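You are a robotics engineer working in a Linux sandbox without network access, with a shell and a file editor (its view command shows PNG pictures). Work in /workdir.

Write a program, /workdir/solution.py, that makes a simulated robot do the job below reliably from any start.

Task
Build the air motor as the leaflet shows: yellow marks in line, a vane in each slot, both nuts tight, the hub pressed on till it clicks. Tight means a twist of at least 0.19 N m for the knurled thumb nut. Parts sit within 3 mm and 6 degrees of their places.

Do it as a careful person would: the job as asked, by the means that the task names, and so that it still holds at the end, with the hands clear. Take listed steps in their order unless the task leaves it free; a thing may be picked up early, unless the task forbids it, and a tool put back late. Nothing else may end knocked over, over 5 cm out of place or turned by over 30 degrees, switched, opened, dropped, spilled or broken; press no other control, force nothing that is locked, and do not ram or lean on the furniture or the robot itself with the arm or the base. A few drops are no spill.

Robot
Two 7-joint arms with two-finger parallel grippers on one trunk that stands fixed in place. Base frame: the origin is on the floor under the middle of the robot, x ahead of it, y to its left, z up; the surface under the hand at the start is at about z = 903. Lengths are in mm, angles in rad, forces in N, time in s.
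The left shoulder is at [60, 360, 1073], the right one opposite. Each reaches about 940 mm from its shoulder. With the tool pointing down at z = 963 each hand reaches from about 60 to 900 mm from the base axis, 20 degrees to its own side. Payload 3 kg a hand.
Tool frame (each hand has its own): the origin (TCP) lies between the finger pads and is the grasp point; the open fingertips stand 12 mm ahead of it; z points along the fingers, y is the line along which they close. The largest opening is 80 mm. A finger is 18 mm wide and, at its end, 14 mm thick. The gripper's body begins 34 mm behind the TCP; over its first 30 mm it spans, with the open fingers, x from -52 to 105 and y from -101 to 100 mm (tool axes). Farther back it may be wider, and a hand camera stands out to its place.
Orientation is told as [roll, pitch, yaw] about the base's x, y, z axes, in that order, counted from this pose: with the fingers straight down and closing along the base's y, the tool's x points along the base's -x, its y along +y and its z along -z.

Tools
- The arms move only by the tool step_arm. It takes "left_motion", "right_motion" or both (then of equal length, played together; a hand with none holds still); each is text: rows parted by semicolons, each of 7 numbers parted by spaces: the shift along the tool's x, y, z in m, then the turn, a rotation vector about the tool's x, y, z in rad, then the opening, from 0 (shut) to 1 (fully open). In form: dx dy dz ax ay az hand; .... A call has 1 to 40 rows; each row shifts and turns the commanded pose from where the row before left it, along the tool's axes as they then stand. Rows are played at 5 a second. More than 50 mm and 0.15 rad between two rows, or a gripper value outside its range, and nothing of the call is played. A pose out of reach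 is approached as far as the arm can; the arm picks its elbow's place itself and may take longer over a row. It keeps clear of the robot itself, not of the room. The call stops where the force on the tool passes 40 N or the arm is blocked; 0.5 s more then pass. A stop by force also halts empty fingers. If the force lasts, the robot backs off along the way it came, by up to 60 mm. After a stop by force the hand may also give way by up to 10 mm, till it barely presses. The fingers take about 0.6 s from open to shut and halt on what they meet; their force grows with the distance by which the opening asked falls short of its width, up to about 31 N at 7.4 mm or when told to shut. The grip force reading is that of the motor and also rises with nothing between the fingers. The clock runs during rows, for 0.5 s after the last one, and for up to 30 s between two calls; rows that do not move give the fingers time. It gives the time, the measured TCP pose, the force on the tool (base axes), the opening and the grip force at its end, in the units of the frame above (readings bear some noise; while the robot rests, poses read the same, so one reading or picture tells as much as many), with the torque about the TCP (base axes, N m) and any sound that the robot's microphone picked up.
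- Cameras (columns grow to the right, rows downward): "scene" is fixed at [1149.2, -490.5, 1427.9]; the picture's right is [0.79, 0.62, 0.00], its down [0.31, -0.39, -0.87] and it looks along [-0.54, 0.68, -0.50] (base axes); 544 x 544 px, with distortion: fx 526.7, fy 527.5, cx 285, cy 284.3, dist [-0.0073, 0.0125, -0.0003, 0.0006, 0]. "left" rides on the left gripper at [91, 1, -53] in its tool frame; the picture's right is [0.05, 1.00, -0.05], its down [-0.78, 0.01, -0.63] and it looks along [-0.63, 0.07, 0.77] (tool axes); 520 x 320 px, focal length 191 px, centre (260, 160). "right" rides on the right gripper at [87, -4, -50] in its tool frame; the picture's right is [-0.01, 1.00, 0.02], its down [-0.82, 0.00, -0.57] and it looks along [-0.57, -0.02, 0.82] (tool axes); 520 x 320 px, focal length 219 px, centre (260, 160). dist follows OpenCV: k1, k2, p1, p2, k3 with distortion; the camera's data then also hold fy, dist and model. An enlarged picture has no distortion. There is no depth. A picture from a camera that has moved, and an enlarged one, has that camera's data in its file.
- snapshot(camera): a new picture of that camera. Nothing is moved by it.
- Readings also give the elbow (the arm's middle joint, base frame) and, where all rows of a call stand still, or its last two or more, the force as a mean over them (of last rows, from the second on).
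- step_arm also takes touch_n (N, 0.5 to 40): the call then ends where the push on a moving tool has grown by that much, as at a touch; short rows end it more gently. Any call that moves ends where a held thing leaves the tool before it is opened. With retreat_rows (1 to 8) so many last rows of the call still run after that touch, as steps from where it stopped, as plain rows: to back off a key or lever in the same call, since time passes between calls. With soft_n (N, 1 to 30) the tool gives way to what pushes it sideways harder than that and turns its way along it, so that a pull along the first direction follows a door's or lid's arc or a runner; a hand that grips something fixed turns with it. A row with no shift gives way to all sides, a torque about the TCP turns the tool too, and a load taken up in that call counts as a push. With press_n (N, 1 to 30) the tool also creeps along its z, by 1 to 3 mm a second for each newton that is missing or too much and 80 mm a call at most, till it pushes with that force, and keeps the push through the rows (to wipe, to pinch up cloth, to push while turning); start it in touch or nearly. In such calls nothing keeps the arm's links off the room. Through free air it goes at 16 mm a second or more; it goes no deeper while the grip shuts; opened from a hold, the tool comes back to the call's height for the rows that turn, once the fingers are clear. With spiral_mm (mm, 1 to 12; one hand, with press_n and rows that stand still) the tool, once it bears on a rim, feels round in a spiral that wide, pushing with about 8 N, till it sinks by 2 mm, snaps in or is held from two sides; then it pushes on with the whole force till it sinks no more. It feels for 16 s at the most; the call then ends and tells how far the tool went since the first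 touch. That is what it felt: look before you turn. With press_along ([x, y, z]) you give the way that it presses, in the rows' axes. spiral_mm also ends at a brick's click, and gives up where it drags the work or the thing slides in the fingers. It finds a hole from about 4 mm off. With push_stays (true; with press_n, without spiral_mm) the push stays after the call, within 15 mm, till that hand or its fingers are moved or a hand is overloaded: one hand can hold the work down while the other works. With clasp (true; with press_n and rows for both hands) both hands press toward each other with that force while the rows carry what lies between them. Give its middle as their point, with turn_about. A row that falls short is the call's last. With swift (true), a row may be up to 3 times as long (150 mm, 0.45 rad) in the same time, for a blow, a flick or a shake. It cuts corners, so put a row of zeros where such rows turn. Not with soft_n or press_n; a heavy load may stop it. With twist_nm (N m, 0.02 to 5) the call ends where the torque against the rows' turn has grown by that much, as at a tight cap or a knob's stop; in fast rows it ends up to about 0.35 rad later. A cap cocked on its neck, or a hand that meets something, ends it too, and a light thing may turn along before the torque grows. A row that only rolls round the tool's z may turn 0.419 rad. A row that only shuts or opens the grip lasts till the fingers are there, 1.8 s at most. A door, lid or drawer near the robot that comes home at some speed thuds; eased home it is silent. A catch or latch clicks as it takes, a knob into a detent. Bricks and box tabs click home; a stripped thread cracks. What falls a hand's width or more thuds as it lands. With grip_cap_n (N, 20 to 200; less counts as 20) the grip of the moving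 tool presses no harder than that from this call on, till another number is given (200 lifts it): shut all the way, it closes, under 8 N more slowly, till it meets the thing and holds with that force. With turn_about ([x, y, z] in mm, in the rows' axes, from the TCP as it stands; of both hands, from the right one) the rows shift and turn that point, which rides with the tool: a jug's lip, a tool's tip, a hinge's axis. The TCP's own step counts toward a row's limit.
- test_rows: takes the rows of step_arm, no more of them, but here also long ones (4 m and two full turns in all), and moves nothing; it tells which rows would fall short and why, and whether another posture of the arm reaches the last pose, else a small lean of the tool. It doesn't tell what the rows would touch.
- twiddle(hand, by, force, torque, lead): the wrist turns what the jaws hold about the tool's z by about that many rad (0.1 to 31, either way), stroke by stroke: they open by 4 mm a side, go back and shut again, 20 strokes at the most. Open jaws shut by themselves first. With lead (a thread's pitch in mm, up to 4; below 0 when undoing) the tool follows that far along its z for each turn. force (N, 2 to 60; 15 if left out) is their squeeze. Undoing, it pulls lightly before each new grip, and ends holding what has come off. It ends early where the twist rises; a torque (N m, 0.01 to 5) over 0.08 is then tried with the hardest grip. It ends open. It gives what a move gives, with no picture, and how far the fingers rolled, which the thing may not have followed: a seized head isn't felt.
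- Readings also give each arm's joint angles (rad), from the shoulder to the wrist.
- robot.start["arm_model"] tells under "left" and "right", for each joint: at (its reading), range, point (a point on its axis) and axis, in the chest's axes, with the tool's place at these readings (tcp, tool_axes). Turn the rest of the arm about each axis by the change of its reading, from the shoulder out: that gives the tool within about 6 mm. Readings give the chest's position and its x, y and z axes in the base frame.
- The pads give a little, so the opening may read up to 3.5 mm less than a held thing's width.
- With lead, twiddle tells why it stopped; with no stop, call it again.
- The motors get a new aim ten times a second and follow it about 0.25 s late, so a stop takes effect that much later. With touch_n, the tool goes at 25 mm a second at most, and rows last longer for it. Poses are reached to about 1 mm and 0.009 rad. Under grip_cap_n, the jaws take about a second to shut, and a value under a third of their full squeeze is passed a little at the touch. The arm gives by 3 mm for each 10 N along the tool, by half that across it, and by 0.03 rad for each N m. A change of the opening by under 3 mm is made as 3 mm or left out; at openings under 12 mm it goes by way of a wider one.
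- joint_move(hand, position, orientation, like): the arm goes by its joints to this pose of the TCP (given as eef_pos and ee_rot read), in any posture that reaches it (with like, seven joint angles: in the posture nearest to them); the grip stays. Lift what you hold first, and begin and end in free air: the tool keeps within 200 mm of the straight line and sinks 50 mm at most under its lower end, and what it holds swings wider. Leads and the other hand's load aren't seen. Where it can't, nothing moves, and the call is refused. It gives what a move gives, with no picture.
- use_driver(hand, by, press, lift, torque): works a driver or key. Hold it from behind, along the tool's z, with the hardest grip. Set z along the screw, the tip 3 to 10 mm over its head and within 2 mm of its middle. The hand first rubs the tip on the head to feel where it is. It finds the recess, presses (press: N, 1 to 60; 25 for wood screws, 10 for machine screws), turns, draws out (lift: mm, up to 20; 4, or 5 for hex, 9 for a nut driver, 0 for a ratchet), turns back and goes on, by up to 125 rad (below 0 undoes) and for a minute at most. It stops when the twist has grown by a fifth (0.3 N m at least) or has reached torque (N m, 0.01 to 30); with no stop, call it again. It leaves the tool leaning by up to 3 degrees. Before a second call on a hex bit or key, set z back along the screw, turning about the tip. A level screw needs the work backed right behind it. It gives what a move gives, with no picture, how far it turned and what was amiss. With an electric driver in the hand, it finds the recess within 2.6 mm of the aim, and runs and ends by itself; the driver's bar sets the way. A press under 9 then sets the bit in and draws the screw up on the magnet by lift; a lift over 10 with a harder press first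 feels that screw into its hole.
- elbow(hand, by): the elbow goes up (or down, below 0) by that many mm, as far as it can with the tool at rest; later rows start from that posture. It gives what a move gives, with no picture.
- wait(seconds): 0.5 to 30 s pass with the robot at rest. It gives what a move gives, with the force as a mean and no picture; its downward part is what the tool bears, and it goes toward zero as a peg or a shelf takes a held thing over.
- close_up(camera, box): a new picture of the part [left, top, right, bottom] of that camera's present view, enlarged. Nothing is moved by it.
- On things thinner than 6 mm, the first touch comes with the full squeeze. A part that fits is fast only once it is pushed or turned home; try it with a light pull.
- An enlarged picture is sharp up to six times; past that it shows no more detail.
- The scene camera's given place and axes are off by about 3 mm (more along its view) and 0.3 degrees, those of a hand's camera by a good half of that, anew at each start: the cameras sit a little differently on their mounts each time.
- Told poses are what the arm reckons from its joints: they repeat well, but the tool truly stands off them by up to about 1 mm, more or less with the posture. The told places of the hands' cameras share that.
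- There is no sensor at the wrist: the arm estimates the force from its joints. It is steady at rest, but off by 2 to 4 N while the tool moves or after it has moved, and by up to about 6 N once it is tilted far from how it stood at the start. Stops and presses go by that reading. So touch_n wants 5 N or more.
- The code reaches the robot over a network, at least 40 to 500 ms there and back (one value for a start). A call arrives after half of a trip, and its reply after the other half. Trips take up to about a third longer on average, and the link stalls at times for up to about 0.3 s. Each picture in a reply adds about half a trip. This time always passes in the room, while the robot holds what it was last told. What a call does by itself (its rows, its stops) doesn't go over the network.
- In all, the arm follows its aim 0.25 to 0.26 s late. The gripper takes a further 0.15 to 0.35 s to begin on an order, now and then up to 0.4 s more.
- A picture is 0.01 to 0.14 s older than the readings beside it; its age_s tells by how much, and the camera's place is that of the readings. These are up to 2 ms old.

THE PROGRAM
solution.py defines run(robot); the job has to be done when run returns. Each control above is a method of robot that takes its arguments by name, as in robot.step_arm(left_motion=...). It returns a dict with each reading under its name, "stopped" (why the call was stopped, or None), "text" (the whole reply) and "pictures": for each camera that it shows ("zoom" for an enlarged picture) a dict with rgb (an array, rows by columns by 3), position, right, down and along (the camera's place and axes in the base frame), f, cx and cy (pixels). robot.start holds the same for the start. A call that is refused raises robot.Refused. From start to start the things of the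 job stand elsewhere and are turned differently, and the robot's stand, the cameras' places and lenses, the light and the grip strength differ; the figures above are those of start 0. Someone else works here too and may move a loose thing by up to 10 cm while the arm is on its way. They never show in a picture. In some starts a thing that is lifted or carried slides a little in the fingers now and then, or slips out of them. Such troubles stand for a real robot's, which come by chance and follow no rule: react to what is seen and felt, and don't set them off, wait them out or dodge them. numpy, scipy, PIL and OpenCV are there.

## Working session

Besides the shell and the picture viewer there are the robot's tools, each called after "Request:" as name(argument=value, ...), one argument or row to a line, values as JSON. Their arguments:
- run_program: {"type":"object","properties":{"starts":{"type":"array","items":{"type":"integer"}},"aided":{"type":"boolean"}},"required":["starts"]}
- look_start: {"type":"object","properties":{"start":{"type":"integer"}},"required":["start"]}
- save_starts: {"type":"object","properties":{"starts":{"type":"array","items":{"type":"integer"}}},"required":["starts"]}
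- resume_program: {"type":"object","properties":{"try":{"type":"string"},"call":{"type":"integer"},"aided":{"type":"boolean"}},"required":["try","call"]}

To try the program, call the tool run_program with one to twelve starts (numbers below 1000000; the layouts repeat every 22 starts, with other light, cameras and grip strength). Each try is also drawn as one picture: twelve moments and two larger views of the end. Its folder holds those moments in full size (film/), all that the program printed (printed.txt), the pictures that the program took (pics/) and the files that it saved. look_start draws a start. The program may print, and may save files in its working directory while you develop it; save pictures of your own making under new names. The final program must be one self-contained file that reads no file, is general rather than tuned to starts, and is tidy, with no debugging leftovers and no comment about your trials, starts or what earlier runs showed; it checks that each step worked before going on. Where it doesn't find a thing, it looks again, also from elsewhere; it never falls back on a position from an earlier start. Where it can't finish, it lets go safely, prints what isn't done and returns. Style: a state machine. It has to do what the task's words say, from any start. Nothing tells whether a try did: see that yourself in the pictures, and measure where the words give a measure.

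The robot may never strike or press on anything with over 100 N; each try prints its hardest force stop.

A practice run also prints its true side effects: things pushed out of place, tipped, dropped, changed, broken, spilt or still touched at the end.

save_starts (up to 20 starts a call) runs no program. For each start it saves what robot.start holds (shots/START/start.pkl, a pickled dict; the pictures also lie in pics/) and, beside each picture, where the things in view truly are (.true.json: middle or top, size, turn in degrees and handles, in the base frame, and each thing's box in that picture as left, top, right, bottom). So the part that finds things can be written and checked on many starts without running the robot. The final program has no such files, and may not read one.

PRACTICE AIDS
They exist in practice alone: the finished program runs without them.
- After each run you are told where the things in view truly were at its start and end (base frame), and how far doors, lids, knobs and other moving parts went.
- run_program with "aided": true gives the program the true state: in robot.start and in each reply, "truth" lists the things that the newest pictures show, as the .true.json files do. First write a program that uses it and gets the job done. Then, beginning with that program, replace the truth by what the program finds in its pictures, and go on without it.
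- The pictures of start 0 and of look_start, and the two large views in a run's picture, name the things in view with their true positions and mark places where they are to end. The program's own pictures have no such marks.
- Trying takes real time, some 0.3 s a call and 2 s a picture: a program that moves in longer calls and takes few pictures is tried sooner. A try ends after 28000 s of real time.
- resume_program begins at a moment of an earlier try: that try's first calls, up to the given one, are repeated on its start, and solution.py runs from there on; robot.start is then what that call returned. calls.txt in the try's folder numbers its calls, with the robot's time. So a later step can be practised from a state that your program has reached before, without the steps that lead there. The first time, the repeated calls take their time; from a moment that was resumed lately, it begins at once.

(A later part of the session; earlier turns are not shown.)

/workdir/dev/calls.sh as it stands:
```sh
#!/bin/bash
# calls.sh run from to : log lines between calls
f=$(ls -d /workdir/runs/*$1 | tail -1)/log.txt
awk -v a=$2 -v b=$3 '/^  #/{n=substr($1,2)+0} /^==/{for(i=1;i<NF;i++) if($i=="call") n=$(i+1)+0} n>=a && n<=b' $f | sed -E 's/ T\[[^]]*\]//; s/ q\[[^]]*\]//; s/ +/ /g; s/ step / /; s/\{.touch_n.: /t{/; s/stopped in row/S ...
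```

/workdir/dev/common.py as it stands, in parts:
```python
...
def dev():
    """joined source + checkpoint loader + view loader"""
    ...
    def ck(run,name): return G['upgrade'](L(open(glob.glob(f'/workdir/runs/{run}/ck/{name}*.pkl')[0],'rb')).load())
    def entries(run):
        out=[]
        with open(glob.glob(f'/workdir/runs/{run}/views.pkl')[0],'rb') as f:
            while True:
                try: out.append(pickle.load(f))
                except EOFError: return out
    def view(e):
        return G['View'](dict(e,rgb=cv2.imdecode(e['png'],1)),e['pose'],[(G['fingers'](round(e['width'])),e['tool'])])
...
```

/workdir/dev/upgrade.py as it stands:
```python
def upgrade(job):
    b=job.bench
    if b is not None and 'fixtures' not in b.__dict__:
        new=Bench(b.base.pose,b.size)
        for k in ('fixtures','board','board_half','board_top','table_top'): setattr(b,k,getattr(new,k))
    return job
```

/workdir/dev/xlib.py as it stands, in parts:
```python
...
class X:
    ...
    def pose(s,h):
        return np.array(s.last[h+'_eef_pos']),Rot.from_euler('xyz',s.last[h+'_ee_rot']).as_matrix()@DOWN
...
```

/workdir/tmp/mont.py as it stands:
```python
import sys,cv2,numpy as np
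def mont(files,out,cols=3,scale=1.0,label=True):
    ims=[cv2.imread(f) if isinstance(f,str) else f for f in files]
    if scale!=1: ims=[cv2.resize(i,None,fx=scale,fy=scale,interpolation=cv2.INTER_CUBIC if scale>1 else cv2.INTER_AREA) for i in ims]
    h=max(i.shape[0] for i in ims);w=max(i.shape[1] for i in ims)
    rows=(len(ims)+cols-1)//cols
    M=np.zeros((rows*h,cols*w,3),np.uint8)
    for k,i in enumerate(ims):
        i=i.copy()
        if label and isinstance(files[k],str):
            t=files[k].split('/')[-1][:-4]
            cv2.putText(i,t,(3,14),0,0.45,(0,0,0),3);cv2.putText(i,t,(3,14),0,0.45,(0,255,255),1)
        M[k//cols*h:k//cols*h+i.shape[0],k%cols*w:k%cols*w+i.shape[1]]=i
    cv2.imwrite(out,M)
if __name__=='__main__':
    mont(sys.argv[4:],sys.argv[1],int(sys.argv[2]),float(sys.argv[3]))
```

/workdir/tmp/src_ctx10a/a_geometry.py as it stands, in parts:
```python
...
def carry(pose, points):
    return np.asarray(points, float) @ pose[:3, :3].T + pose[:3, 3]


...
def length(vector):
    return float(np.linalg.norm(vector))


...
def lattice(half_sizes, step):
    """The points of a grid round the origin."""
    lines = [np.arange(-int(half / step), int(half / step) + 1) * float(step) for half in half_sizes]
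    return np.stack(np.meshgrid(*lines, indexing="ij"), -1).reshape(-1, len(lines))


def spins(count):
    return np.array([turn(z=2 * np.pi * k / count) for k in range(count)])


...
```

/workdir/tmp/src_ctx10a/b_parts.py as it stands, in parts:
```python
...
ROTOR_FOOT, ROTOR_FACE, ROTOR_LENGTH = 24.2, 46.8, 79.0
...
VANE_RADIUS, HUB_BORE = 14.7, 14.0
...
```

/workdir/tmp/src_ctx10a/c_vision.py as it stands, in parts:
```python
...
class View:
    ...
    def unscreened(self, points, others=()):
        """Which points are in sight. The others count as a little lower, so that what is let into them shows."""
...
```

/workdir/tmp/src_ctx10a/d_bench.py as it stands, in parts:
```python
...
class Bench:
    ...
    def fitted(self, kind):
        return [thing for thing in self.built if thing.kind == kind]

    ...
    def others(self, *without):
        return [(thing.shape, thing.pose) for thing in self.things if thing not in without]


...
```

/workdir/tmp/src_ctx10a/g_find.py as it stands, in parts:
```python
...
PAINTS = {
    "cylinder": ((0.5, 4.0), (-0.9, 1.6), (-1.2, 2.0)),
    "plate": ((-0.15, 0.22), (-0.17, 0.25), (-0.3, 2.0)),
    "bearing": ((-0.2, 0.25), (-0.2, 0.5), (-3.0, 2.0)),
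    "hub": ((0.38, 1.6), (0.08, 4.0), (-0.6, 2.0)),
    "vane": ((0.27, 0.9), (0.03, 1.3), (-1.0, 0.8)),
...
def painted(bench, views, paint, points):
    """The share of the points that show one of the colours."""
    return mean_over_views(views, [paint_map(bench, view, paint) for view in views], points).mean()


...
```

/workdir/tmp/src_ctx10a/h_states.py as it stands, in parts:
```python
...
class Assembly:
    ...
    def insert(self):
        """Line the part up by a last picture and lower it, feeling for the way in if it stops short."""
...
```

View /workdir/tmp/m.png

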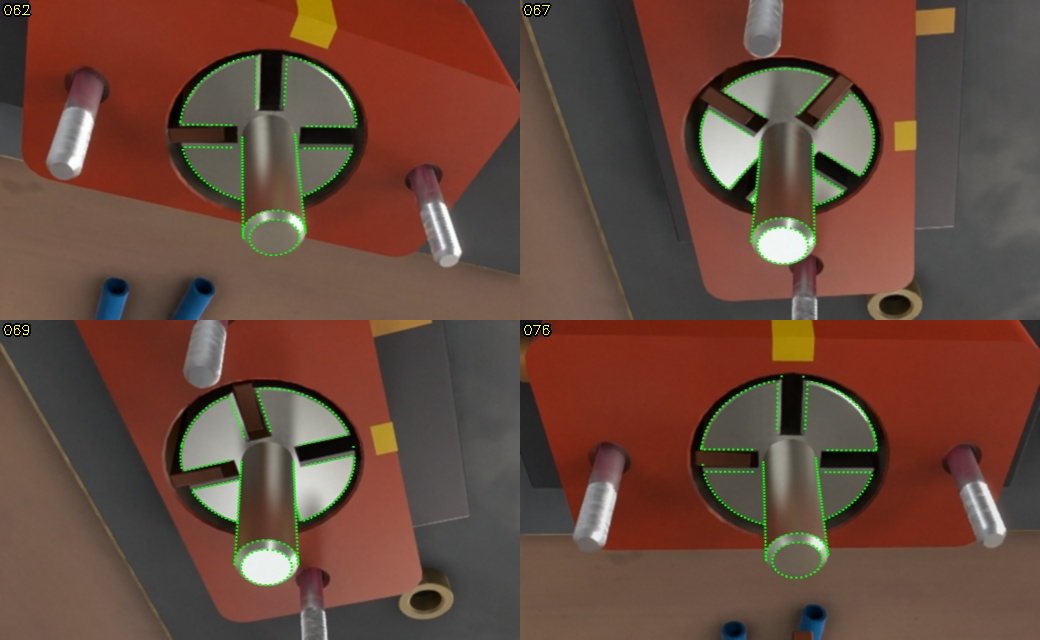

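```bash
cd /workdir && cat src/g_find.py
```

```text
# ---------------------------------------------------------------- finding things

# Colours against the grey board: ranges of log(red / green), log(green / blue) and log(brightness).
PAINTS = {
    "cylinder": ((0.5, 4.0), (-0.9, 1.6), (-1.2, 2.0)),
    "plate": ((-0.15, 0.22), (-0.17, 0.25), (-0.3, 2.0)),
    "bearing": ((-0.2, 0.25), (-0.2, 0.5), (-3.0, 2.0)),
    "hub": ((0.38, 1.6), (0.08, 4.0), (-0.6, 2.0)),
    "vane": ((0.27, 0.9), (0.03, 1.3), (-1.0, 0.8)),
    "rotor": ((-0.2, 0.25), (-0.2, 0.4), (-3.0, 2.0)),
    "nut": ((-0.06, 0.45), (0.15, 1.5), (-1.2, 2.0)),
    "mark": ((-0.1, 0.55), (0.5, 4.0), (-0.5, 2.0)),
}
# How each part can lie, the likely ways and the others: turns about its x and y in degrees,
# and how far a peg or a rest may hold it above the floor.
RESTS = {
    "cylinder": ([(0, 0, 0)], [(0, 180, 0), (90, 0, 0), (-90, 0, 0), (0, 90, 0), (0, -90, 0)]),
    "plate": ([(0, 0, 5)], [(0, 0, 0), (0, 180, 2), (90, 0, 0)]),
    "bearing": ([(0, 0, 7), (0, 0, 0)], [(0, 90, 0)]),
    "hub": ([(0, 90, 0), (0, 0, 0)], [(0, 180, 0)]),
    "vane": ([(0, 0, 0)], [(90, 0, 0), (0, 90, 0)]),
    "rotor": ([(0, 0, 0), (0, 90, 0)], [(0, 28, 0)]),
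    "nut": ([(0, 0, 0), (0, 48, 0), (0, 90, 0)], [(0, 180, 0)]),
}


def board_colour(bench, views):
    """The colour that the grey board has in enlarged pictures."""
    points = Area(bench.board, bench.board_half).spots(8)
    shown = [(view, view.project(points)) for view in views]
    return np.median(np.vstack([sample(view.rgb, pixels[None])[0, view.inside(pixels)] for view, pixels in shown]), axis=0)


def paint_map(bench, view, paint):
    """Where a view has one of the colours."""
    logs = np.log((view.rgb + 3) / (bench.grey + 3))
    tints = logs[..., 0] - logs[..., 1], logs[..., 1] - logs[..., 2], logs.max(2)
    shown = np.all([(low < tint) & (tint < high) for tint, (low, high) in zip(tints, PAINTS[paint])], axis=0)
    glare = (view.rgb.max(2) > 235) & (view.rgb.min(2) > 190) & (paint == "nut")
    return (shown | glare).astype(np.float32)


def busy_map(view, radius):
    """Where a view shows edges, or has no room between them for a disc of that many pixels."""
    smooth = np.pad((view.tensor[1:-1, 1:-1, ::2].sum(2) < 2.5).astype(np.uint8), 1)
    cramped = (cv2.distanceTransform(smooth, cv2.DIST_L2, 5) < radius).astype(np.uint8)
    return cv2.distanceTransform(cramped, cv2.DIST_L2, 5) >= radius


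def mean_over_views(views, images, points):
    """The mean, over the views that show each point, of an image that goes with each view."""
    total, count = np.zeros(len(points)), np.zeros(len(points))
    for view, image in zip(views, images):
        pixels = view.project(points)
        shown = view.inside(pixels)
        total[shown] += image[tuple(np.rint(pixels[shown]).astype(int).T[::-1])]
        count += shown
    return total / np.maximum(count, 1)


def painted(bench, views, paint, points):
    """The share of the points that show one of the colours."""
    return mean_over_views(views, [paint_map(bench, view, paint) for view in views], points).mean()


def resting(shape, attitude, point):
    """The pose with the shape's middle over a point and its lowest part at that point's height."""
    pose = placed(attitude, point - attitude[:3, :3] @ shape.middle)
    return raised(pose, point[2] - carry(pose, shape.skin)[:, 2].min())


def upended(thing):
    return thing.pose @ shift(z=thing.shape.height) @ DOWN


def peaks(points, scores, apart, count):
    """The indices of the best points that lie some way apart."""
    chosen, scores = [], scores.copy()
    while len(chosen) < count and len(scores) and scores.max() > 0:
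        chosen.append(scores.argmax())
        scores[np.linalg.norm(points - points[chosen[-1]], axis=1) < apart] = 0
    return chosen


def twisted(shape, pose, twists):
    return [turned(pose, twist, carry(pose, shape.middle)) for twist in twists]


def hunt(shape, poses, views, moves, slack, others=()):
    """Among the shifts of the given poses, the one whose edges meet the pictures' best."""
    scores = np.array([scan(shape, pose, moves, views, slack, others) for pose in poses])
    which, move = np.unravel_index(scores.argmax(), scores.shape)
    return shift(*moves[move]) @ poses[which]


def attitudes_of(kind, steepest=np.inf):
    """The ways in which a part can lie, the upright one first, up to about a given tilt."""
    angles = sorted({rest[:2] for rests in RESTS[kind] for rest in rests}, key=lambda pair: (np.hypot(*pair), pair))
    return [turn(*pair) for pair in np.radians(angles) if length(pair) < steepest + 0.3]


def settled(bench, thing):
    """The pose into which a thing that was let go will have tipped."""
    up = max((attitude[2, :3] for attitude in attitudes_of(thing.kind)), key=lambda axis: axis @ thing.pose[2, :3])
    pose = turned(thing.pose, np.cross(thing.pose[:3, :3] @ up, UP) * (up[2] > 0.9))
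    return resting(thing.shape, pose, np.r_[carry(pose, thing.shape.middle)[:2], bench.floor(thing.middle)])


def stereo(one, other):
    """Points on whatever has texture, from two wide views taken a short way apart."""
    baseline = other.eye - one.eye
    across = unit(np.cross(one.pose[:3, 2], baseline))
    grid = lattice((300, 380), 1).reshape(601, 761, 2) / one.focal
    rays = grid @ [across, unit(baseline)] + np.cross(unit(baseline), across)
    pixels = [view.project(view.eye + 1000 * rays) for view in (one, other)]
    images = [sample(160 * np.sqrt(view.rgb / np.median(view.rgb)), where).clip(0, 255).astype(np.uint8)
              for view, where in zip((one, other), pixels)]
    matcher = cv2.StereoSGBM_create(0, 112, 7, 600, 4000, disp12MaxDiff=1, uniquenessRatio=15,
                                    speckleWindowSize=150, speckleRange=1)
    parallax = matcher.compute(*images) / 16
    textured = np.abs(cv2.Scharr(images[0], cv2.CV_32F, 1, 0, scale=1 / 32)).max(2) > 2
    keep = (parallax > 5) & textured & one.inside(pixels[0], 6)
    points = one.eye + rays[keep] * (one.focal * length(baseline) / parallax[keep])[:, None]
    points = points[other.inside(other.project(points), 6) & one.unscreened(points) & other.unscreened(points)]
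    cells, counts = np.unique(np.rint(points / 5), axis=0, return_counts=True)
    return 5 * cells[counts > 1]


def find_base(views):
    """The best fit of the motor's base: a light deck with a yellow mark on a dark foot."""
    shape = kit_shapes(1.0)["base"]
    middle = np.mean([view.eye for view in views], axis=0) * [1, 1, 0] + [250, 0, TABLE_HEIGHT + BOARD_THICKNESS]
    spots = middle + lattice((300, 600, 0), 4)
    lights = [np.log(view.rgb.mean(2) + 3) for view in views]
    yellows = [cv2.dilate(np.log((view.rgb[..., :2].min(2) + 20) / (view.rgb[..., 2] + 20)), np.ones((7, 7))) for view in views]
    deck = [(x, y, DECK) for x in (-28, 28) for y in (-14, 14)]
    foot = [(x, y, 16) for x in (-70, 70) for y in (-30, 30)] + [(x, -40, 16) for x in (-30, 30)]
    guesses = []
    for attitude in spins(60):
        near = spots[mean_over_views(views, yellows, spots + carry(attitude, (0, -38, 16))) > 0.25]
        light, dark = ([mean_over_views(views, lights, near + p) for p in carry(attitude, probes)] for probes in (deck, foot))
        contrast = np.min(light, axis=0) - np.max(dark, axis=0)
        guesses += [(contrast[k], placed(attitude, near[k])) for k in peaks(near, contrast, 40, 2)]
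    fits = []
    for _, guess in sorted(guesses, key=lambda entry: -entry[0])[:8]:
        guess = hunt(shape, twisted(shape, guess, lattice((0, 0, 0.16), 0.05)), views, lattice((12, 12, 16), 4), 3.0)
        fits.append(fit(shape, guess, views, (8, 8, 8, 0, 0, 0.1), widths=(4, 2.5, 1.5, 1), size_spread=0.05))
    return max(fits, key=lambda found: found.support, default=None)


def inner_points(shape, count):
    """Points spread a little way inside a shape's surface."""
    skin = shape.skin[np.linspace(0, len(shape.skin) - 1, count).astype(int)]
    return shape.middle + 0.8 * (skin - shape.middle)


def ribbing(view, pose, block):
    """From 0 to 1, how clearly the near side of a rod shows ribs along its axis."""
    points = np.vstack([carry(pose, ring(block.radius, z)) for z in np.linspace(block.low + 2.5, block.high - 2.5, 3)])
    outward = np.tile(ring(1, 0) @ pose[:3, :3].T, (3, 1))
    facing = np.maximum((outward * unit(view.eye - points)).sum(1), 0) ** 2
    pixels = view.project(points)
    run = unit(view.project(points + pose[:3, 2]) - pixels)
    tensor = sample(cv2.blur(view.tensor, (5, 5)), pixels[None])[0]
    return np.average(view.edge_strength(tensor, run[:, 1], -run[:, 0])[1], weights=facing + 1e-9)


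def runs_on(thing, views):
    """How well the thing fits when slid both ways, against how well it fits as it is: about 1 along a straight edge."""
    scores = scan(thing.shape, thing.pose, np.vstack([np.zeros(3), ring(15, 0)[1:]]), views, 1.2 + thing.shape.reach / 40)
    return scores[1:].reshape(2, -1).mean(0).max() / max(scores[0], 0.01)


class Finder:
    """Looks for one kind of part in a set of views."""

    def __init__(self, bench, kind, views, centre, without=None):
        self.bench, self.kind, self.shape, self.views = bench, kind, bench.shapes[kind], views
        self.without = without
        self.others = [(thing.shape, thing.pose) for thing in bench.things if thing is not without and thing.merit > SURE]
        self.masks = {view: paint_map(bench, view, kind) * busy_map(view, 0.6 * self.shape.reach * view.pixels_per_mm(centre))
                      for view in views}

    def ranking(self, points):
        """For each point, the views' numbers in the order of how large and how whole they show a part there."""
        merits = []
        for view in self.views:
            pixels, scale = view.project(points), view.pixels_per_mm(points)
            merits.append(np.minimum(np.minimum(pixels, view.size - pixels).min(-1), scale * self.shape.reach))
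        return np.argsort(merits, axis=0)[::-1].T

    def fill(self, views, points):
        """The share of each row of points at which the views show something of the right colour."""
        share = mean_over_views(views, [self.masks[view] for view in views], points.reshape(-1, 3))
        return np.minimum(share.reshape(points.shape[:-1]).mean(-1) / (0.7 if self.kind in ("cylinder", "vane") else 0.9), 1)

    def room(self, points):
        """How far each point lies outside the things that are known."""
        return np.min([block.distance(carry(inverse(pose), points)) for shape, pose in self.others for block in shape.blocks], axis=0)

    def guesses(self, spots, attitude, count):
        """Rough poses, with their scores, in which the part would rest on one of the spots."""
        shape = self.shape
        middles = spots + carry(resting(shape, attitude, np.zeros(3)), shape.middle)
        window = (int(shape.reach * self.views[0].pixels_per_mm(spots.mean(0))) + 1,) * 2
        middles = middles[mean_over_views(self.views, [cv2.blur(self.masks[view], window) for view in self.views], middles) > 0.15]
        middles = middles[self.room(middles) > 1]
        upright = abs(attitude[2, 2]) > 0.99
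        turns = spins(1 if upright and self.kind in ("bearing", "nut") else 48 if shape.reach > 35 else 24)
        turns = turns[:len(turns) // 2] if upright and self.kind in ("plate", "rotor", "vane") else turns
        poses = turns @ attitude @ shift(*-shape.middle)
        scores = np.zeros((len(middles), len(poses)))
        patches = np.c_[self.ranking(middles)[:, :2], np.rint((middles - spots.mean(0))[:, :2] / 130)].astype(int)
        for patch in np.unique(patches, axis=0):
            inside = np.flatnonzero((patches == patch).all(1))
            centre, views = middles[inside].mean(0), [self.views[k] for k in patch[:2]]
            for k, pose in enumerate(poses):
                fill = self.fill(views, middles[inside, None] + carry(pose, inner_points(shape, 16)))
                filled = inside[fill > 0.65]
                if len(filled):
                    edges = scan(shape, shift(*centre) @ pose, middles[filled] - centre, views, 1.2 + shape.reach / 40,
                                 step=2.0 if shape.reach < 35 else 5.0)
                    scores[filled, k] = edges * fill[fill > 0.65]
        return [(scores[k].max(), shift(*middles[k]) @ poses[scores[k].argmax()])
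                for k in peaks(middles, scores.max(1), 0.5 * shape.reach, count)]

    def rate(self, guess):
        """The thing that fits best near a pose. Its merit tells how well edges, colours and the floor bear it out."""
        bench, kind, shape, others = self.bench, self.kind, self.shape, self.others
        views = [self.views[k] for k in self.ranking(carry(guess, shape.middle))[:3]]
        found = fit(shape, guess, views, (3, 3, 3, 0.15, 0.15, 0.2), others, widths=(2.0, 1.2, 0.6, 0.3))
        if kind in ("rotor", "hub"):
            twists = np.radians(np.arange(0, 120, 7.5))[:, None] * found.pose[:3, 2]
            guess = hunt(shape, twisted(shape, found.pose, twists), views, lattice((2, 2, 2), 1), 1.0)
            found = fit(shape, guess, views, (2, 2, 2, 0.1, 0.1, 0.1), others, widths=(1.5, 0.8, 0.4, 0.3))
        thing = Thing(kind, shape, found.pose)
        if kind in REVERSIBLE and found.pose[2, 2] < 0:
            thing.pose = upended(thing)
        sunk = np.percentile(bench.floor(thing.skin) - thing.skin[:, 2], 98)
        inner = carry(thing.pose, inner_points(shape, 100))
        thing.merit = found.support * self.fill(views, inner) * np.clip(1.2 - 0.1 * sunk, 0.3, 1) * np.mean(self.room(inner) > -1)
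        tilt = tilt_of(thing.pose)
        if tilt > 2:
            thing.merit *= 0.87
        elif kind == "cylinder":
            mark = carry(thing.pose, (lattice((2, 1, 0), 1) + (0, -25.8, 39.7)) * bench.size)
            thing.merit *= 0.75 + 0.25 * painted(bench, views, "mark", mark)
        elif kind == "vane":
            thing.merit *= np.clip(2 - 1.6 * runs_on(thing, views), 0.4, 1)
        elif kind == "nut":
            thing.merit *= 1 + np.sin(tilt) * (np.mean([ribbing(view, thing.pose, shape.blocks[0]) for view in views[:2]]) - 0.25)
        return thing

    def find(self, area, count, anyhow, poses=()):
        """Up to count things within an area or near the given poses, the best first.

        With anyhow, they may also lie in unlikely ways and on top of other things.
        """
        bench, shape, (likely, unlikely) = self.bench, self.shape, RESTS[self.kind]
        spots = area.spots(1.5 + shape.reach / 30) * [1, 1, 0]
        edge = bench.beyond_board(spots)
        tops = Relief(bench, area.centre[:3, 3], length(area.half) + 5, 4.0, self.without, cluttered=False).under(spots)
        spots = np.vstack([spots[edge < 10] + bench.board_top * UP, spots[edge > -5] + bench.table_top * UP,
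                           tops[(tops[:, 2] > bench.board_top + 5) & anyhow]])
        guesses = [guess for about_x, about_y, prop in likely + unlikely * anyhow
                   for guess in self.guesses(spots + prop * bench.size * UP, turn(*np.radians([about_x, about_y])), 2 * count)]
        guesses = [*poses, *(pose for _, pose in sorted(guesses, key=lambda entry: -entry[0])[:3 * count + 3])]
        if self.kind == "cylinder":
            guesses += [guess @ BACKWARD for guess in guesses]
        elif self.kind == "rotor":
            body = shape.blocks[0]
            guesses += [guess @ shift(z=body.low + body.high) @ DOWN for guess in guesses if tilt_of(guess) > 1]
        things = [self.rate(guess) for guess in guesses]
        return distinct(things)[:count]


def distinct(things):
    """Finds of one kind without their doubles, the best first."""
    chosen = []
    for thing in sorted(things, key=lambda entry: -entry.merit):
        if all(length(thing.middle - other.middle) > 0.6 * thing.shape.reach for other in chosen):
            chosen.append(thing)
    return chosen


def take_stock(bench, area, tiles, sought):
    """Renew the finds within an area. The kind that is sought may lie in any way."""
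    bench.leads = [thing for thing in bench.leads if not area.holds(thing.middle)]
    for kind, count in KIT.items():
        if len(bench.fitted(kind)) == count:
            continue
        spare = 2 if bench.shapes[kind].reach > 30 else 8
        finds = Finder(bench, kind, tiles, area.centre[:3, 3]).find(area, count + spare, kind == sought)
        for thing in finds:
            thing.merit *= 0.6 ** sum(dud.kind == kind and length(dud.middle - thing.middle) < 8 for dud in bench.duds)
        finds += [thing for thing in bench.leads if thing.kind == kind]
        bench.leads = [thing for thing in bench.leads if thing.kind != kind] + distinct(finds)


def tall_bodies(bench, cloud):
    """The points of large things beside the board. These are seen only in part, so they are made higher and deeper."""
    heights, edge = cloud[:, 2] - bench.floor(cloud), bench.beyond_board(cloud)
    cloud = apart_from(bench.things, cloud[(heights > 24) & (heights < 300) & (edge > -15) & (edge < 450)])
    if not len(cloud):
        return cloud
    cells = tuple(((cloud - cloud.min(0)) // 10).astype(int).T)
    filled = np.zeros(np.max(cells, axis=1) + 1, bool)
    filled[cells] = True
    bodies = ndimage.label(filled, np.ones((3, 3, 3)))[0]
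    cloud = cloud[np.bincount(bodies.ravel())[bodies[cells]] > 50]
    grown = [cloud + share * (cloud[:, 2:] - bench.table_top - 24) * (UP + bench.base.pose[:3, 1]) + aside
             for share in (0, 0.08, 0.16, 0.24) for aside in lattice((5, 5, 0), 5)[::2]]
    return 5 * np.unique(np.rint(np.vstack(grown) / 5), axis=0)


def map_clutter(bench, area, tiles, cloud):
    """Add the tall things round an area, and renew what shows on the board within it."""
    spots = area.spots(3)
    spots = spots[bench.beyond_board(spots) < -6]
    busy = [cv2.dilate((view.tensor[..., ::2].sum(2) > 12).astype(np.float32), np.ones((9, 9))) for view in tiles]
    smudges = spots[mean_over_views(tiles, busy, spots) > 0.7] + SMUDGE * UP
    bench.smudges = np.vstack([bench.smudges[~area.holds(bench.smudges)], smudges])
    bench.tall = np.unique(np.vstack([bench.tall, tall_bodies(bench, cloud)]), axis=0)
```

```bash
cd /workdir && cat dev/common.py; cat mk.sh; dev/calls.sh 037_start2301 209 228 220 | cut -c1-200 | grep -v "^ #.* [0-9]*r p"
```

```text
import os,sys,pickle,glob,json,re,time
os.environ['OPENBLAS_NUM_THREADS']='1'
sys.path.insert(0,'/workdir/tmp')
from mont import mont
import types
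def load(pat='*'):
    src=''.join(open(f).read() for f in sorted(glob.glob(f'/workdir/src/{pat}.py')))
    open('/workdir/tmp/joined.py','w').write(src)
    m=types.ModuleType('joined'); sys.modules['joined']=m
    exec(compile(src,'/workdir/tmp/joined.py','exec'),m.__dict__)
    return {k:v for k,v in m.__dict__.items() if not k.startswith('__')}
import numpy as np,cv2
np.set_printoptions(precision=2,suppress=True,linewidth=200)
def draw(view,items,im=None,others=(),step=1.0,size=1.0):
    im=np.ascontiguousarray(view.rgb[...,::-1].clip(0,255).astype('u1')) if im is None else im
    for k,(shape,pose) in enumerate(items):
        for q in view.project(view.outline(shape,pose,step,others,size)[0]):
            if np.abs(q).max()<2000: cv2.circle(im,tuple(int(x) for x in np.round(q*16)),9,(0,255,0),-1,cv2.LINE_AA,4)
    return im
NAMES={'ball bearing':'bearing','slotted rotor':'rotor','red motor cylinder':'cylinder','rotor vane':'vane','motor end plate':'plate','knurled thumb nut':'nut','orange drive hub':'hub','air motor base':'base'}
def truth_of(n):
    n%=22
    th={(t['name'],tuple(t['centre'])):t for c in ['scene','right','left'] for t in json.load(open(f'/workdir/shots/{n}/pics/000_{c}.true.json'))['things']}
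    b=sorted([np.array(k[1]) for k in th if 'bearing' in k[0]],key=lambda p:p[1])
    cy=[t for t in th.values() if 'cylinder' in t['name']][0]
    u=(b[1]-b[0])/np.linalg.norm(b[1]-b[0]); s=cy['size'][0]/104; v=np.array([u[1],-u[0],0])
    base=b[0]+s*(-129.5*u+110*v-np.array([0,0,11]))
    return dict(base=base,yaw=np.arctan2(-u[1],-u[0]),s=s,things=[dict(t,kind=NAMES[t['name']]) for t in th.values() if t['name'] in NAMES and t['name']!='air motor base'])
def dev():
    """joined source + checkpoint loader + view loader"""
    G=load('*')
    class L(pickle.Unpickler):
        def persistent_load(s,p):
            k,_,n=p.partition(':')
            return {'robot':lambda:None,'none':lambda:None,'state':lambda:G['State'].__members__.get(n),'class':lambda:G[n],'step':lambda:[x for x in G['STEPS'] if x.name==n][0]}[k]()
    exec(open('/workdir/dev/upgrade.py').read(),G)
    def ck(run,name): return G['upgrade'](L(open(glob.glob(f'/workdir/runs/{run}/ck/{name}*.pkl')[0],'rb')).load())
    def entries(run):
        out=[]
        with open(glob.glob(f'/workdir/runs/{run}/views.pkl')[0],'rb') as f:
            while True:
                try: out.append(pickle.load(f))
                except EOFError: return out
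    def view(e):
        return G['View'](dict(e,rgb=cv2.imdecode(e['png'],1)),e['pose'],[(G['fingers'](round(e['width'])),e['tool'])])
    G.update(ck=ck,entries=entries,mkview=view); return G
#!/bin/bash
# mk.sh [python lines appended] : dev build with harness.  mk.sh final : clean build
cd /workdir
if [ "$1" = final ]; then cat src/*.py > solution.py; else
(echo 'import os; os.environ["OPENBLAS_NUM_THREADS"]="1"'; cat src/*.py dev/upgrade.py dev/harness.py; echo 'cv2.setNumThreads(1)'; echo "$1") > solution.py; fi
python3 -m py_compile solution.py
== inspect (vane 3) call 209
 found vane 1s 0.87 [677. 36. 924.] t1
 fit070 INSPECT vane 0.87
== plan (vane 3) call 213
== turn_rotor (vane 3) call 213
 fit071 sight_motor ['cylinder'] sup 0.90 d[ 0.73 -1.01 -0.27] r[0. 0. 0.03] at[798.1 37.52 954.73] tilt 0.0
 #216 561s l 9r t{8.0} p[798.5 37.6 993.3] F[-0.7 0.2 0.5] w21.9 g0 
 left turn_rotor -0.5
 #217 569s twid l 1r {'hand': 'left', 'by': 2.13, 'force': 10} p[799.8 38.9 994.6] F[0.1 0. 0.8] w19.1 g0 fingers rolled: 2.129 / strokes: 2
 fit072 sight_rotor ['rotor'] sup 0.83 d[-0.26 -0.34 -0.3 ] r[-0.24 0.09 -0.36] at[797.84 37.97 965.62] tilt 0.3
== plan (vane 3) call 219
 plan 1.1s left cost 3.26 grip 0.20 at[ 0.97 0. 41.72] z[ 0.26 0. -0.97] pick 0.87 z[ 0.15 -0.22 -0.96] x[-0.36 0.9 -0.26]
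== grasp (vane 3) call 219
 fit073 grasp ['vane'] sup 0.93 d[0.54 0.03 0.05] r[ 0.18 -0.36 -0.49] at[677.9 36.08 924.26] tilt 0.1
 #222 582s l 14r t{8.0} p[677.6 34.1 947.3] F[-1.1 -0.6 1.2] w15.1 g0 
 left grasp -0.4
 fit074 measure_held ['vane'] sup 0.71 d[ 0.49 0.13 -0.05] r[ 0.35 0.97 -0.38] at[678.6 34.93 966.46] tilt 27.4
 fit075 measure_held ['vane'] sup 0.84 d[ 0.29 0.12 -0.26] r[-0.1 0.71 0.01] at[678.42 36.51 959.35] tilt 3.7
 fit076 measure_held ['vane'] sup 0.86 d[ 0.18 0.46 -0.1 ] r[-4.02 0.1 -0.05] at[678.17 37.05 959.67] tilt 3.7
== carry (vane 3) call 225
 fit077 measure_held ['vane'] sup 0.91 d[ 0.16 0.03 -0.14] r[-0.12 -0.09 0.01] at[ 812.68 36.67 1039.4 ] tilt 0.3
 fit078 measure_held ['vane'] sup 0.91 d[ 0.16 0.03 -0.14] r[-0.12 -0.09 0.01] at[ 812.68 36.67 1039.4 ] tilt 0.3
== insert (vane 3) call 227
 fit079 sight_rotor ['rotor'] sup 0.81 d[ 0.22 -0.43 0.06] r[-0.16 -0.13 -0.28] at[799.12 37.89 965.98] tilt 0.2
```

```bash
cd /workdir && cat src/c_vision.py | sed -n 1,140p; ls runs/037_start2270/ck | tr '\n' ' ' | cut -c1-600; python3 -c "
import sys; sys.path.insert(0,'dev')
from common import *
globals().update(dev())
E=entries('037_start2270'); print({k:(v if np.isscalar(v) else type(v)) for k,v in E[60].items()})"; ls runs | wc -l; du -sh runs
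```

```text
# ---------------------------------------------------------------- pictures

FEWEST_POINTS = 50  # a fit with fewer edge points in sight than this gets less support


def camera_pose(picture):
    pose = shift(*picture["position"])
    left, _, right = np.linalg.svd(np.column_stack([picture[k] for k in ("right", "down", "along")]))
    pose[:3, :3] = left @ right
    return pose


def sample(image, pixels):
    """The image's values at an array of pixels (rows by columns by 2)."""
    pixels = pixels.astype(np.float32)
    return cv2.remap(image, pixels[..., 0], pixels[..., 1], cv2.INTER_LINEAR, borderMode=cv2.BORDER_REPLICATE)


class View:
    """A picture, the place of its camera, and the things known to stand in its way."""

    DIRECTIONS = 12

    def __init__(self, picture, pose, screens=()):
        self.pose, self.eye, self.screens = pose, pose[:3, 3], list(screens)
        self.focal = picture["f"]
        self.centre = np.array([picture["cx"], picture["cy"]]) - 0.5
        self.rgb = cv2.GaussianBlur(picture["rgb"].astype(np.float32), (0, 0), 0.8)
        self.size = np.array(self.rgb.shape[1::-1])
        gx, gy = (cv2.Scharr(self.rgb, -1, *order, scale=1 / 32) for order in ((1, 0), (0, 1)))
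        tensor = np.dstack([(gx * gx).sum(2), (gx * gy).sum(2), (gy * gy).sum(2)])
        grain = float(np.percentile(tensor[..., 0] + tensor[..., 2], 35))
        self.tensor = tensor / (6 * grain + 2.0)
        self.maps, self.grey = {}, None

    def project(self, points):
        local = (points - self.eye) @ self.pose[:3, :3]
        return local[..., :2] / np.maximum(local[..., 2:], 1.0) * self.focal + self.centre

    def inside(self, pixels, border=3):
        return ((pixels > border) & (pixels < self.size - 1 - border)).all(-1)

    def pixels_per_mm(self, point):
        return self.focal / np.maximum((point - self.eye) @ self.pose[:3, 2], 1.0)

    def unscreened(self, points, others=()):
        """Which points are in sight. The others count as a little lower, so that what is let into them shows."""
        clear = np.ones(len(points), bool)
        for shape, pose in self.screens + [(shape, raised(pose, -2.5)) for shape, pose in others]:
            back = inverse(pose)
            local, eye = carry(back, points), carry(back, self.eye)
            rays = unit(local - eye)
            near = np.linalg.norm(np.cross(rays, shape.middle - eye), axis=1) < shape.reach + 1
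            if near.any():
                clear[near] &= ~shape.hides(local[near], eye, 0.4)
        return clear

    def outline(self, shape, pose, step, others=(), size=1.0):
        """A shape's edge points in sight, and the direction across each edge in the picture."""
        points, ways = shape.edges(carry(inverse(pose), self.eye) / size, step)
        points, ways = carry(pose, points * size), ways @ pose[:3, :3].T
        run = self.project(points + 0.1 * ways) - self.project(points)
        keep = self.unscreened(points, others)
        keep &= np.linalg.norm(run, axis=1) > 0.025 * self.pixels_per_mm(pose[:3, 3])
        return points[keep], unit(run[keep])[:, ::-1] * [1, -1]

    @staticmethod
    def edge_strength(tensor, nx, ny):
        """The slope across a direction, and from 0 to 1 how clearly an edge runs along it."""
        total = tensor[..., 0] + tensor[..., 2]
        across = np.maximum(tensor[..., 0] * nx * nx + 2 * tensor[..., 1] * nx * ny + tensor[..., 2] * ny * ny, 0)
        return np.sqrt(across), np.clip((5 * across - 4 * total - 0.4) / (total + 1), 0, 1)

    def edges_near(self, pixels, normals, reach):
        """Offsets and strengths of the picture's edges along each normal."""
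        steps = np.arange(-reach - 1, reach + 2)
        lines = pixels[:, None] + normals[:, None] * steps[:, None]
        beside = normals[:, None, ::-1] * [1, -1]
        tensor = sum(sample(self.tensor, lines + k * beside) for k in (-1.5, 0, 1.5)) / 3
        slope, strength = self.edge_strength(tensor, normals[:, :1], normals[:, 1:])
        before, here, after = slope[:, :-2], slope[:, 1:-1], slope[:, 2:]
        peak = (here > before) & (here >= after)
        offsets = steps[1:-1] + peak * 0.5 * (before - after) / np.minimum(before - 2 * here + after, -1e-6)
        return offsets, peak * strength[:, 1:-1]

    def edge_maps(self, slack, point):
        """For each direction, how much likelier than by chance an edge is within slack mm of each pixel."""
        if slack not in self.maps:
            reach = int(np.clip(round(slack * self.pixels_per_mm(point)), 1, 12))
            grid = np.dstack(np.meshgrid(*map(np.arange, self.size))).astype(np.float32)
            disc = cv2.getStructuringElement(cv2.MORPH_ELLIPSE, (2 * reach + 1,) * 2)
            maps = []
            for angle in np.arange(self.DIRECTIONS) * np.pi / self.DIRECTIONS:
                normal = np.array([np.cos(angle), np.sin(angle)], np.float32)
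                slope, strength = self.edge_strength(self.tensor, *normal)
                crest = (slope >= sample(slope, grid + normal)) & (slope >= sample(slope, grid - normal))
                hit = cv2.GaussianBlur(cv2.dilate(strength * crest, disc), (0, 0), 0.6 * reach)
                maps.append(100 * (hit - 0.6 * cv2.blur(hit, (8 * reach + 9,) * 2)))
            self.maps = {slack: np.pad(np.array(maps, np.int8)[:, 1:-1, 1:-1], ((0, 0), (1, 1), (1, 1)))}
        return self.maps[slack]


def scan(shape, pose, moves, views, slack, others=(), step=2.0):
    """How well the shape's edges meet the pictures' edges, within slack mm, for each shift of the pose."""
    total, count = np.zeros(len(moves)), np.zeros(len(moves))
    middle = carry(pose, shape.middle)
    for view in views:
        share = view.inside(view.project(middle + moves), 0)
        if not share.any():
            continue
        points, normals = view.outline(shape, pose, step, others)
        maps = view.edge_maps(slack, middle)
        bins = np.rint(np.arctan2(normals[:, 1], normals[:, 0]) / np.pi * view.DIRECTIONS).astype(int) % view.DIRECTIONS
        local = ((points - view.eye) @ view.pose[:3, :3]).astype(np.float32).T
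        moved = (moves[share] @ view.pose[:3, :3]).astype(np.float32).T[..., None]
        gain = np.float32(view.focal) / (local[2] + moved[2])
        column, row = (np.clip(((local[k] + moved[k]) * gain + np.float32(view.centre[k] + 0.5)).astype(np.int32),
                               0, view.size[k] - 1) for k in (0, 1))
        total[share] += maps[bins, row, column].sum(1) / 100
        count[share] += len(points)
    return total / (count + 8)


@dataclass
class Fit:
    pose: np.ndarray
    support: float
    size: float = 1.0


def fit(shape, pose, views, spread, others=(), widths=(1.2, 0.6, 0.3, 0.15), axes=np.eye(4), size_spread=1e-6):
    """Pull the shape's edges onto the pictures' edges.

    spread: how far the pose may be off along and about the given axes (mm and rad).
    The support is the share of the edges in sight that the pictures bear out.
    """
    axes, size, support = axes[:3, :3], 1.0, 0.0
    stiffness = np.maximum([*spread, size_spread], 1e-6) ** -2.0
0_rise.pkl 101_insert.pkl 106_check.pkl 110_inspect.pkl 115_grasp.pkl 115_plan.pkl 121_carry.pkl 124_set_down.pkl 127_inspect.pkl 131_grasp.pkl 131_plan.pkl 139_carry.pkl 141_insert.pkl 146_check.pkl 150_inspect.pkl 154_grasp.pkl 154_plan.pkl 15_survey.pkl 160_carry.pkl 162_insert.pkl 167_check.pkl 171_inspect.pkl 175_plan.pkl 175_turn_rotor.pkl 181_grasp.pkl 181_plan.pkl 187_carry.pkl 189_insert.pkl 194_check.pkl 198_inspect.pkl 202_plan.pkl 202_turn_rotor.pkl 208_plan.pkl 208_turn_rotor.pkl 214_grasp.pkl 214_plan.pkl 220_carry.pkl 222_insert.pkl 229_recover.pkl 230_carry.pkl 233_insert.pkl 2
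{'n': 131, 'state': 'INSPECT', 'step': 'cylinder', 'hand': 'left', 'tool': <class 'numpy.ndarray'>, 'width': 80.0, 'pose': <class 'numpy.ndarray'>, 'f': 326.1, 'cx': 114.7, 'cy': 241.6, 'png': <class 'numpy.ndarray'>}
115
16G	runs
```

```bash
cd /workdir && cat > dev/slots.py <<'E'
import sys; sys.path.insert(0,'/workdir/dev')
from common import *
globals().update(dev())
for run in sys.argv[1:]:
    E={e['n']:e for e in entries(run)}
    names=sorted([os.path.basename(f)[:-4] for f in glob.glob(f'/workdir/runs/{run}/ck/*')],key=lambda s:int(s.split('_')[0]))
    out=[]
    for nm in names:
        n=int(nm.split('_')[0])
        if nm.endswith('_plan') and n in E and E[n]['state']=='TURN_ROTOR':
            job=ck(run,nm); bench=job.bench; view=mkview(E[n]); rotor=bench.fitted('rotor')[0]
            row=[]
            for slot in rotor.pose@spins(4):
                top=carry(slot,(lattice((2,0.5,0),0.5)+(VANE_RADIUS+1,0,ROTOR_FACE))*bench.size)
                vis=view.unscreened(top,bench.others())
                filled=any(length((v.middle-top.mean(0))[:2])<8 for v in bench.fitted('vane'))
                row.append(('F' if filled else 'e')+(f"{painted(bench,[view],'vane',top[vis]):.1f}" if vis.mean()>0.3 else '---'))
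            out.append(' '.join(row))
    print(run[-4:],' | '.join(out))
E
cat dev/par.sh; dev/par.sh dev/slots.py $(ls runs | grep -E "^03[47]_")
```

```text
#!/bin/bash
# par.sh script args... : split args over 2 cores
s=$1; shift; a=(); b=(); i=0; for x in "$@"; do if ((i%2)); then b+=($x); else a+=($x); fi; ((i++)); done
cd /workdir; python3 $s "${a[@]}" > tmp/f1.txt 2>&1 & python3 $s "${b[@]}" > tmp/f2.txt 2>&1; wait; cat tmp/f1.txt tmp/f2.txt
2266 e0.0 e--- e0.0 F1.0 | e0.0 e--- F1.0 F1.0 | e0.0 F1.0 F1.0 F---
2271 F1.0 e0.0 e--- e0.0 | F1.0 F1.0 e0.0 e--- | F1.0 F1.0 F1.0 e0.0
2274 e0.0 e0.0 F1.0 e--- | e--- e0.0 F1.0 F1.0 | F1.0 e--- F1.0 F1.0
2278 F1.0 e0.0 e--- e0.0 | F1.0 F1.0 e0.0 e--- | F--- F1.0 F1.0 e0.0
2281 e--- e0.0 e0.0 F1.0 | F1.0 e0.0 e--- F1.0 | F1.0 F1.0 e0.0 F---
2284 e0.0 e0.0 F1.0 e--- | e0.0 e0.0 F1.0 F1.0 | F1.0 e0.0 F1.0 F1.0
2268 F1.0 e--- e0.0 e0.0 | F1.0 e0.0 e0.0 F1.0 | F0.9 e0.0 F1.0 F---
2270 e0.0 F1.0 e0.0 e--- | e0.0 F0.0 F1.0 e1.0 | e--- F0.0 F1.0 e1.0
2276 e0.0 e0.0 e0.0 e0.0 | e0.0 e0.0 F1.0 e--- | e0.0 F1.0 F--- e0.0 | F1.0 F1.0 F1.0 e0.0
2280 e0.0 e0.0 e0.0 e0.0 | e0.0 e0.0 F1.0 e0.0 | e0.0 e0.0 F1.0 F1.0 | F1.0 e0.0 F1.0 F1.0
2285 e0.0 e0.0 e--- e0.0 | e0.0 e--- e0.0 F1.0 | e0.0 e0.0 F1.0 F1.0 | e0.0 F1.0 F1.0 F1.0
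2288 e0.0 e--- e0.0 e0.0 | e0.0 F1.0 e0.0 e0.0 | F1.0 F1.0 e0.0 e0.0 | F1.0 F1.0 e0.0 F1.0
2267 e0.0 e0.0 e0.0 F--- | e0.0 e0.0 F--- F1.0 | e0.0 F--- F1.0 F1.0
2272 e0.0 e0.0 e0.0 e0.0 | e0.0 e0.0 F--- e0.0 | e0.0 e0.0 F1.0 F1.0 | F--- e0.0 F1.0 F1.0
2275 e0.0 e0.0 e0.0 e0.0 | e0.0 e0.0 F1.0 e0.0 | e0.0 e0.0 F1.0 F1.0 | F1.0 e0.0 F1.0 F---
2279 e0.0 e0.0 e--- F0.4 | F1.0 e0.0 e0.2 F1.0 | F--- F0.1 e0.0 F1.0
2283 e0.0 e0.0 F1.0 e0.0 | e0.0 e0.0 F1.0 F--- | F--- e0.0 F1.0 F1.0
2287 e0.0 e0.0 F--- e0.0 | e0.0 e0.0 F1.0 F1.0 | F1.0 e0.0 F1.0 F---
2269 
2273 e0.0 e0.0 F1.0 e--- | e0.0 e0.0 F1.0 F1.0 | F1.0 e--- F1.0 F1.0
2277 e0.0 e0.0 e0.0 e0.0 | F1.0 e0.0 e0.0 e--- | F--- F1.0 e0.0 e0.0 | F1.0 F1.0 F1.0 e0.0
2282 e0.0 e0.0 F--- e0.0 | e0.0 F1.0 F1.0 e0.0 | F--- F1.0 F1.0 e0.0
2286 e0.0 e0.0 e--- e0.0 | e0.0 e0.0 e--- F1.0 | e0.0 e--- F1.0 F1.0 | e0.0 F1.0 F1.0 F1.0
2301 e0.0 F1.0 e0.0 e0.0 | e0.0 F0.0 F1.0 e1.0
```

```bash
cd /workdir && cat > tmp/v.py <<'E'
import sys; sys.path.insert(0,'/workdir/dev')
from common import *
globals().update(dev())
run='034_start2279'
E=[e for e in entries(run) if e['state']=='TURN_ROTOR']
mont([cv2.imdecode(e['png'],1)[...,::-1].copy() for e in E[1::2]],'tmp/m.png',3,0.8)
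print([e['n'] for e in E]); print(ck(run,'*_turn_rotor').bench.grey)
E
python3 tmp/v.py
```

```text
[186, 190, 215, 219, 242, 246]
[84.94 70.65 68.68]
```

View /workdir/tmp/m.png

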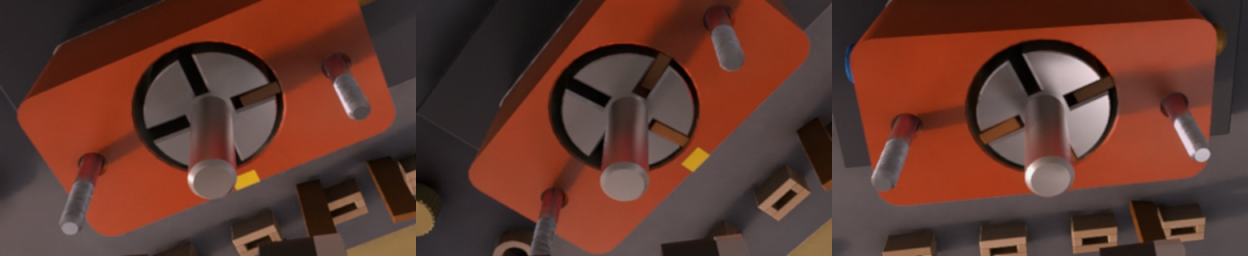

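```bash
cd /workdir && cat > dev/slots.py <<'E'
import sys; sys.path.insert(0,'/workdir/dev')
from common import *
globals().update(dev())
PAINTS['slot']=((0.2, 1.2), (0.0, 1.5), (-1.6, 0.9))
for run in sys.argv[1:]:
    E={e['n']:e for e in entries(run)}
    names=sorted([os.path.basename(f)[:-4] for f in glob.glob(f'/workdir/runs/{run}/ck/*')],key=lambda s:int(s.split('_')[0]))
    out=[]
    for nm in names:
        n=int(nm.split('_')[0])
        if nm.endswith('_insert'): n+=1
        if n in E and E[n]['step'].startswith('vane') and (nm.endswith('_plan') and E[n]['state']=='TURN_ROTOR' or nm.endswith('_insert')):
            job=ck(run,nm); bench=job.bench; view=mkview(E[n]); rotor=bench.fitted('rotor')[0]
            row=[]; odd=False
            for slot in rotor.pose@spins(4):
                top=carry(slot,(lattice((2,0.5,0),0.5)+(VANE_RADIUS+1,0,ROTOR_FACE))*bench.size)
                vis=view.unscreened(top,bench.others())
                filled=any(length((v.middle-top.mean(0))[:2])<8 for v in bench.fitted('vane'))
                p=[painted(bench,[view],k,top[vis]) if vis.mean()>0.9 else np.nan for k in ('vane','slot')]
                odd|=any(abs(q-filled)>0.15 for q in p)
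                row.append(('F' if filled else 'e')+f"{p[0]:.1f}/{p[1]:.1f}".replace('nan/nan','-'))
            if odd: out.append(nm+' '+' '.join(row))
    print(run[-4:],' | '.join(out[:4]))
E
dev/par.sh dev/slots.py $(ls runs | grep -E "^03[47]_") | grep "_"; grep -h "twid" runs/03[47]*/log.txt | grep -o "'by': [-0-9.]*\|strokes: [0-9]" | paste - - | sort -k2 -n | awk '{printf "%s(%s) ", $2,$4}'
```

```text
2266 209_insert e0.0/1.0 e0.0/0.0 e- F1.0/1.0
2271 184_insert F1.0/1.0 e0.0/0.5 e0.0/0.0 e-
2274 143_insert e- e0.0/0.0 e0.0/0.2 e0.0/0.2 | 170_insert e0.0/0.0 e0.0/0.2 F1.0/1.0 e-
2278 156_insert e0.0/0.3 e0.0/0.1 e- e0.0/0.1 | 202_plan F1.0/1.0 F1.0/1.0 e0.0/0.3 e- | 229_plan F- F1.0/1.0 F1.0/1.0 e0.0/0.3
2268 217_plan F1.0/1.0 e0.0/0.0 e0.0/0.4 F1.0/1.0
2270 208_plan e0.0/0.0 F0.0/0.0 F1.0/1.0 e1.0/1.0 | 214_plan e- F0.0/0.0 F1.0/1.0 e1.0/1.0 | 222_insert e0.0/0.0 F0.0/0.0 F1.0/1.0 e- | 233_insert e0.0/0.0 F0.0/0.0 F1.0/1.0 e-
2276 226_plan e0.0/0.3 F1.0/1.0 F- e0.0/0.0
2280 167_plan e0.0/0.0 e0.0/0.1 F1.0/1.0 e0.0/0.2
2279 171_insert e0.0/0.0 e0.0/0.7 e0.0/0.0 e- | 190_plan e0.0/0.0 e0.0/0.0 e- F0.4/1.0 | 227_insert F0.2/1.0 e0.0/0.1 e0.0/0.0 F- | 246_plan F- F0.1/1.0 e0.0/0.0 F1.0/1.0
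2287 143_insert e0.0/0.9 e0.0/0.0 e- e0.0/0.0 | 170_insert e0.0/0.0 e0.0/0.4 F1.0/1.0 e- | 216_plan F1.0/1.0 e0.0/0.3 F1.0/1.0 F-
2277 205_insert F1.0/1.0 e- e0.0/0.0 e0.0/0.8
2282 219_insert e0.0/0.2 e0.0/0.0 e- e0.0/0.0
2301 219_plan e0.0/0.0 F0.0/0.0 F1.0/1.0 e1.0/1.0 | 227_insert e0.0/0.0 F0.0/0.0 F1.0/1.0 e- | 237_insert e0.0/0.0 F0.0/0.0 F1.0/1.0 e- | 262_insert e0.0/0.0 F0.0/0.0 F1.0/1.0 e-
-1.63(2) -1.61(2) -1.6(2) -1.6(2) -1.59(2) -1.59(2) -1.58(2) -1.58(2) -1.57(2) -1.57(2) -1.57(2) -1.57(2) -1.57(2) -1.57(2) -1.57(2) -1.56(2) -1.56(2) -1.55(2) -1.55(2) -1.55(2) -1.32(2) -1.22(2) -1.15(2) -1.03(1) -0.75(1) -0.74(1) -0.71(1) -0.69(1) 0.68(1) 0.69(1) 0.69(1) 0.7(1) 0.7(1) 1.05(1) 1.05(1) 1.05(1) 1.06(1) 1.06(1) 1.06(2) 1.39(2) 1.39(2) 1.4(2) 1.4(2) 1.4(2) 1.55(2) 1.55(2) 1.55(2) 1.56(2) 1.56(2) 1.56(2) 1.56(2) 1.57(2) 1.57(2) 1.57(2) 1.57(2) 1.57(2) 1.58(2) 1.58(2) 1.58(2) 1.58(2) 1.58(2) 1.58(2) 1.58(2) 1.59(2) 1.59(2) 1.59(2) 1.6(2) 1.6(2) 1.6(2) 1.62(2) 1.64(2) 1.65(2) 1.66(3) 1.71(3) 1.87(2) 2.13(2) 
```

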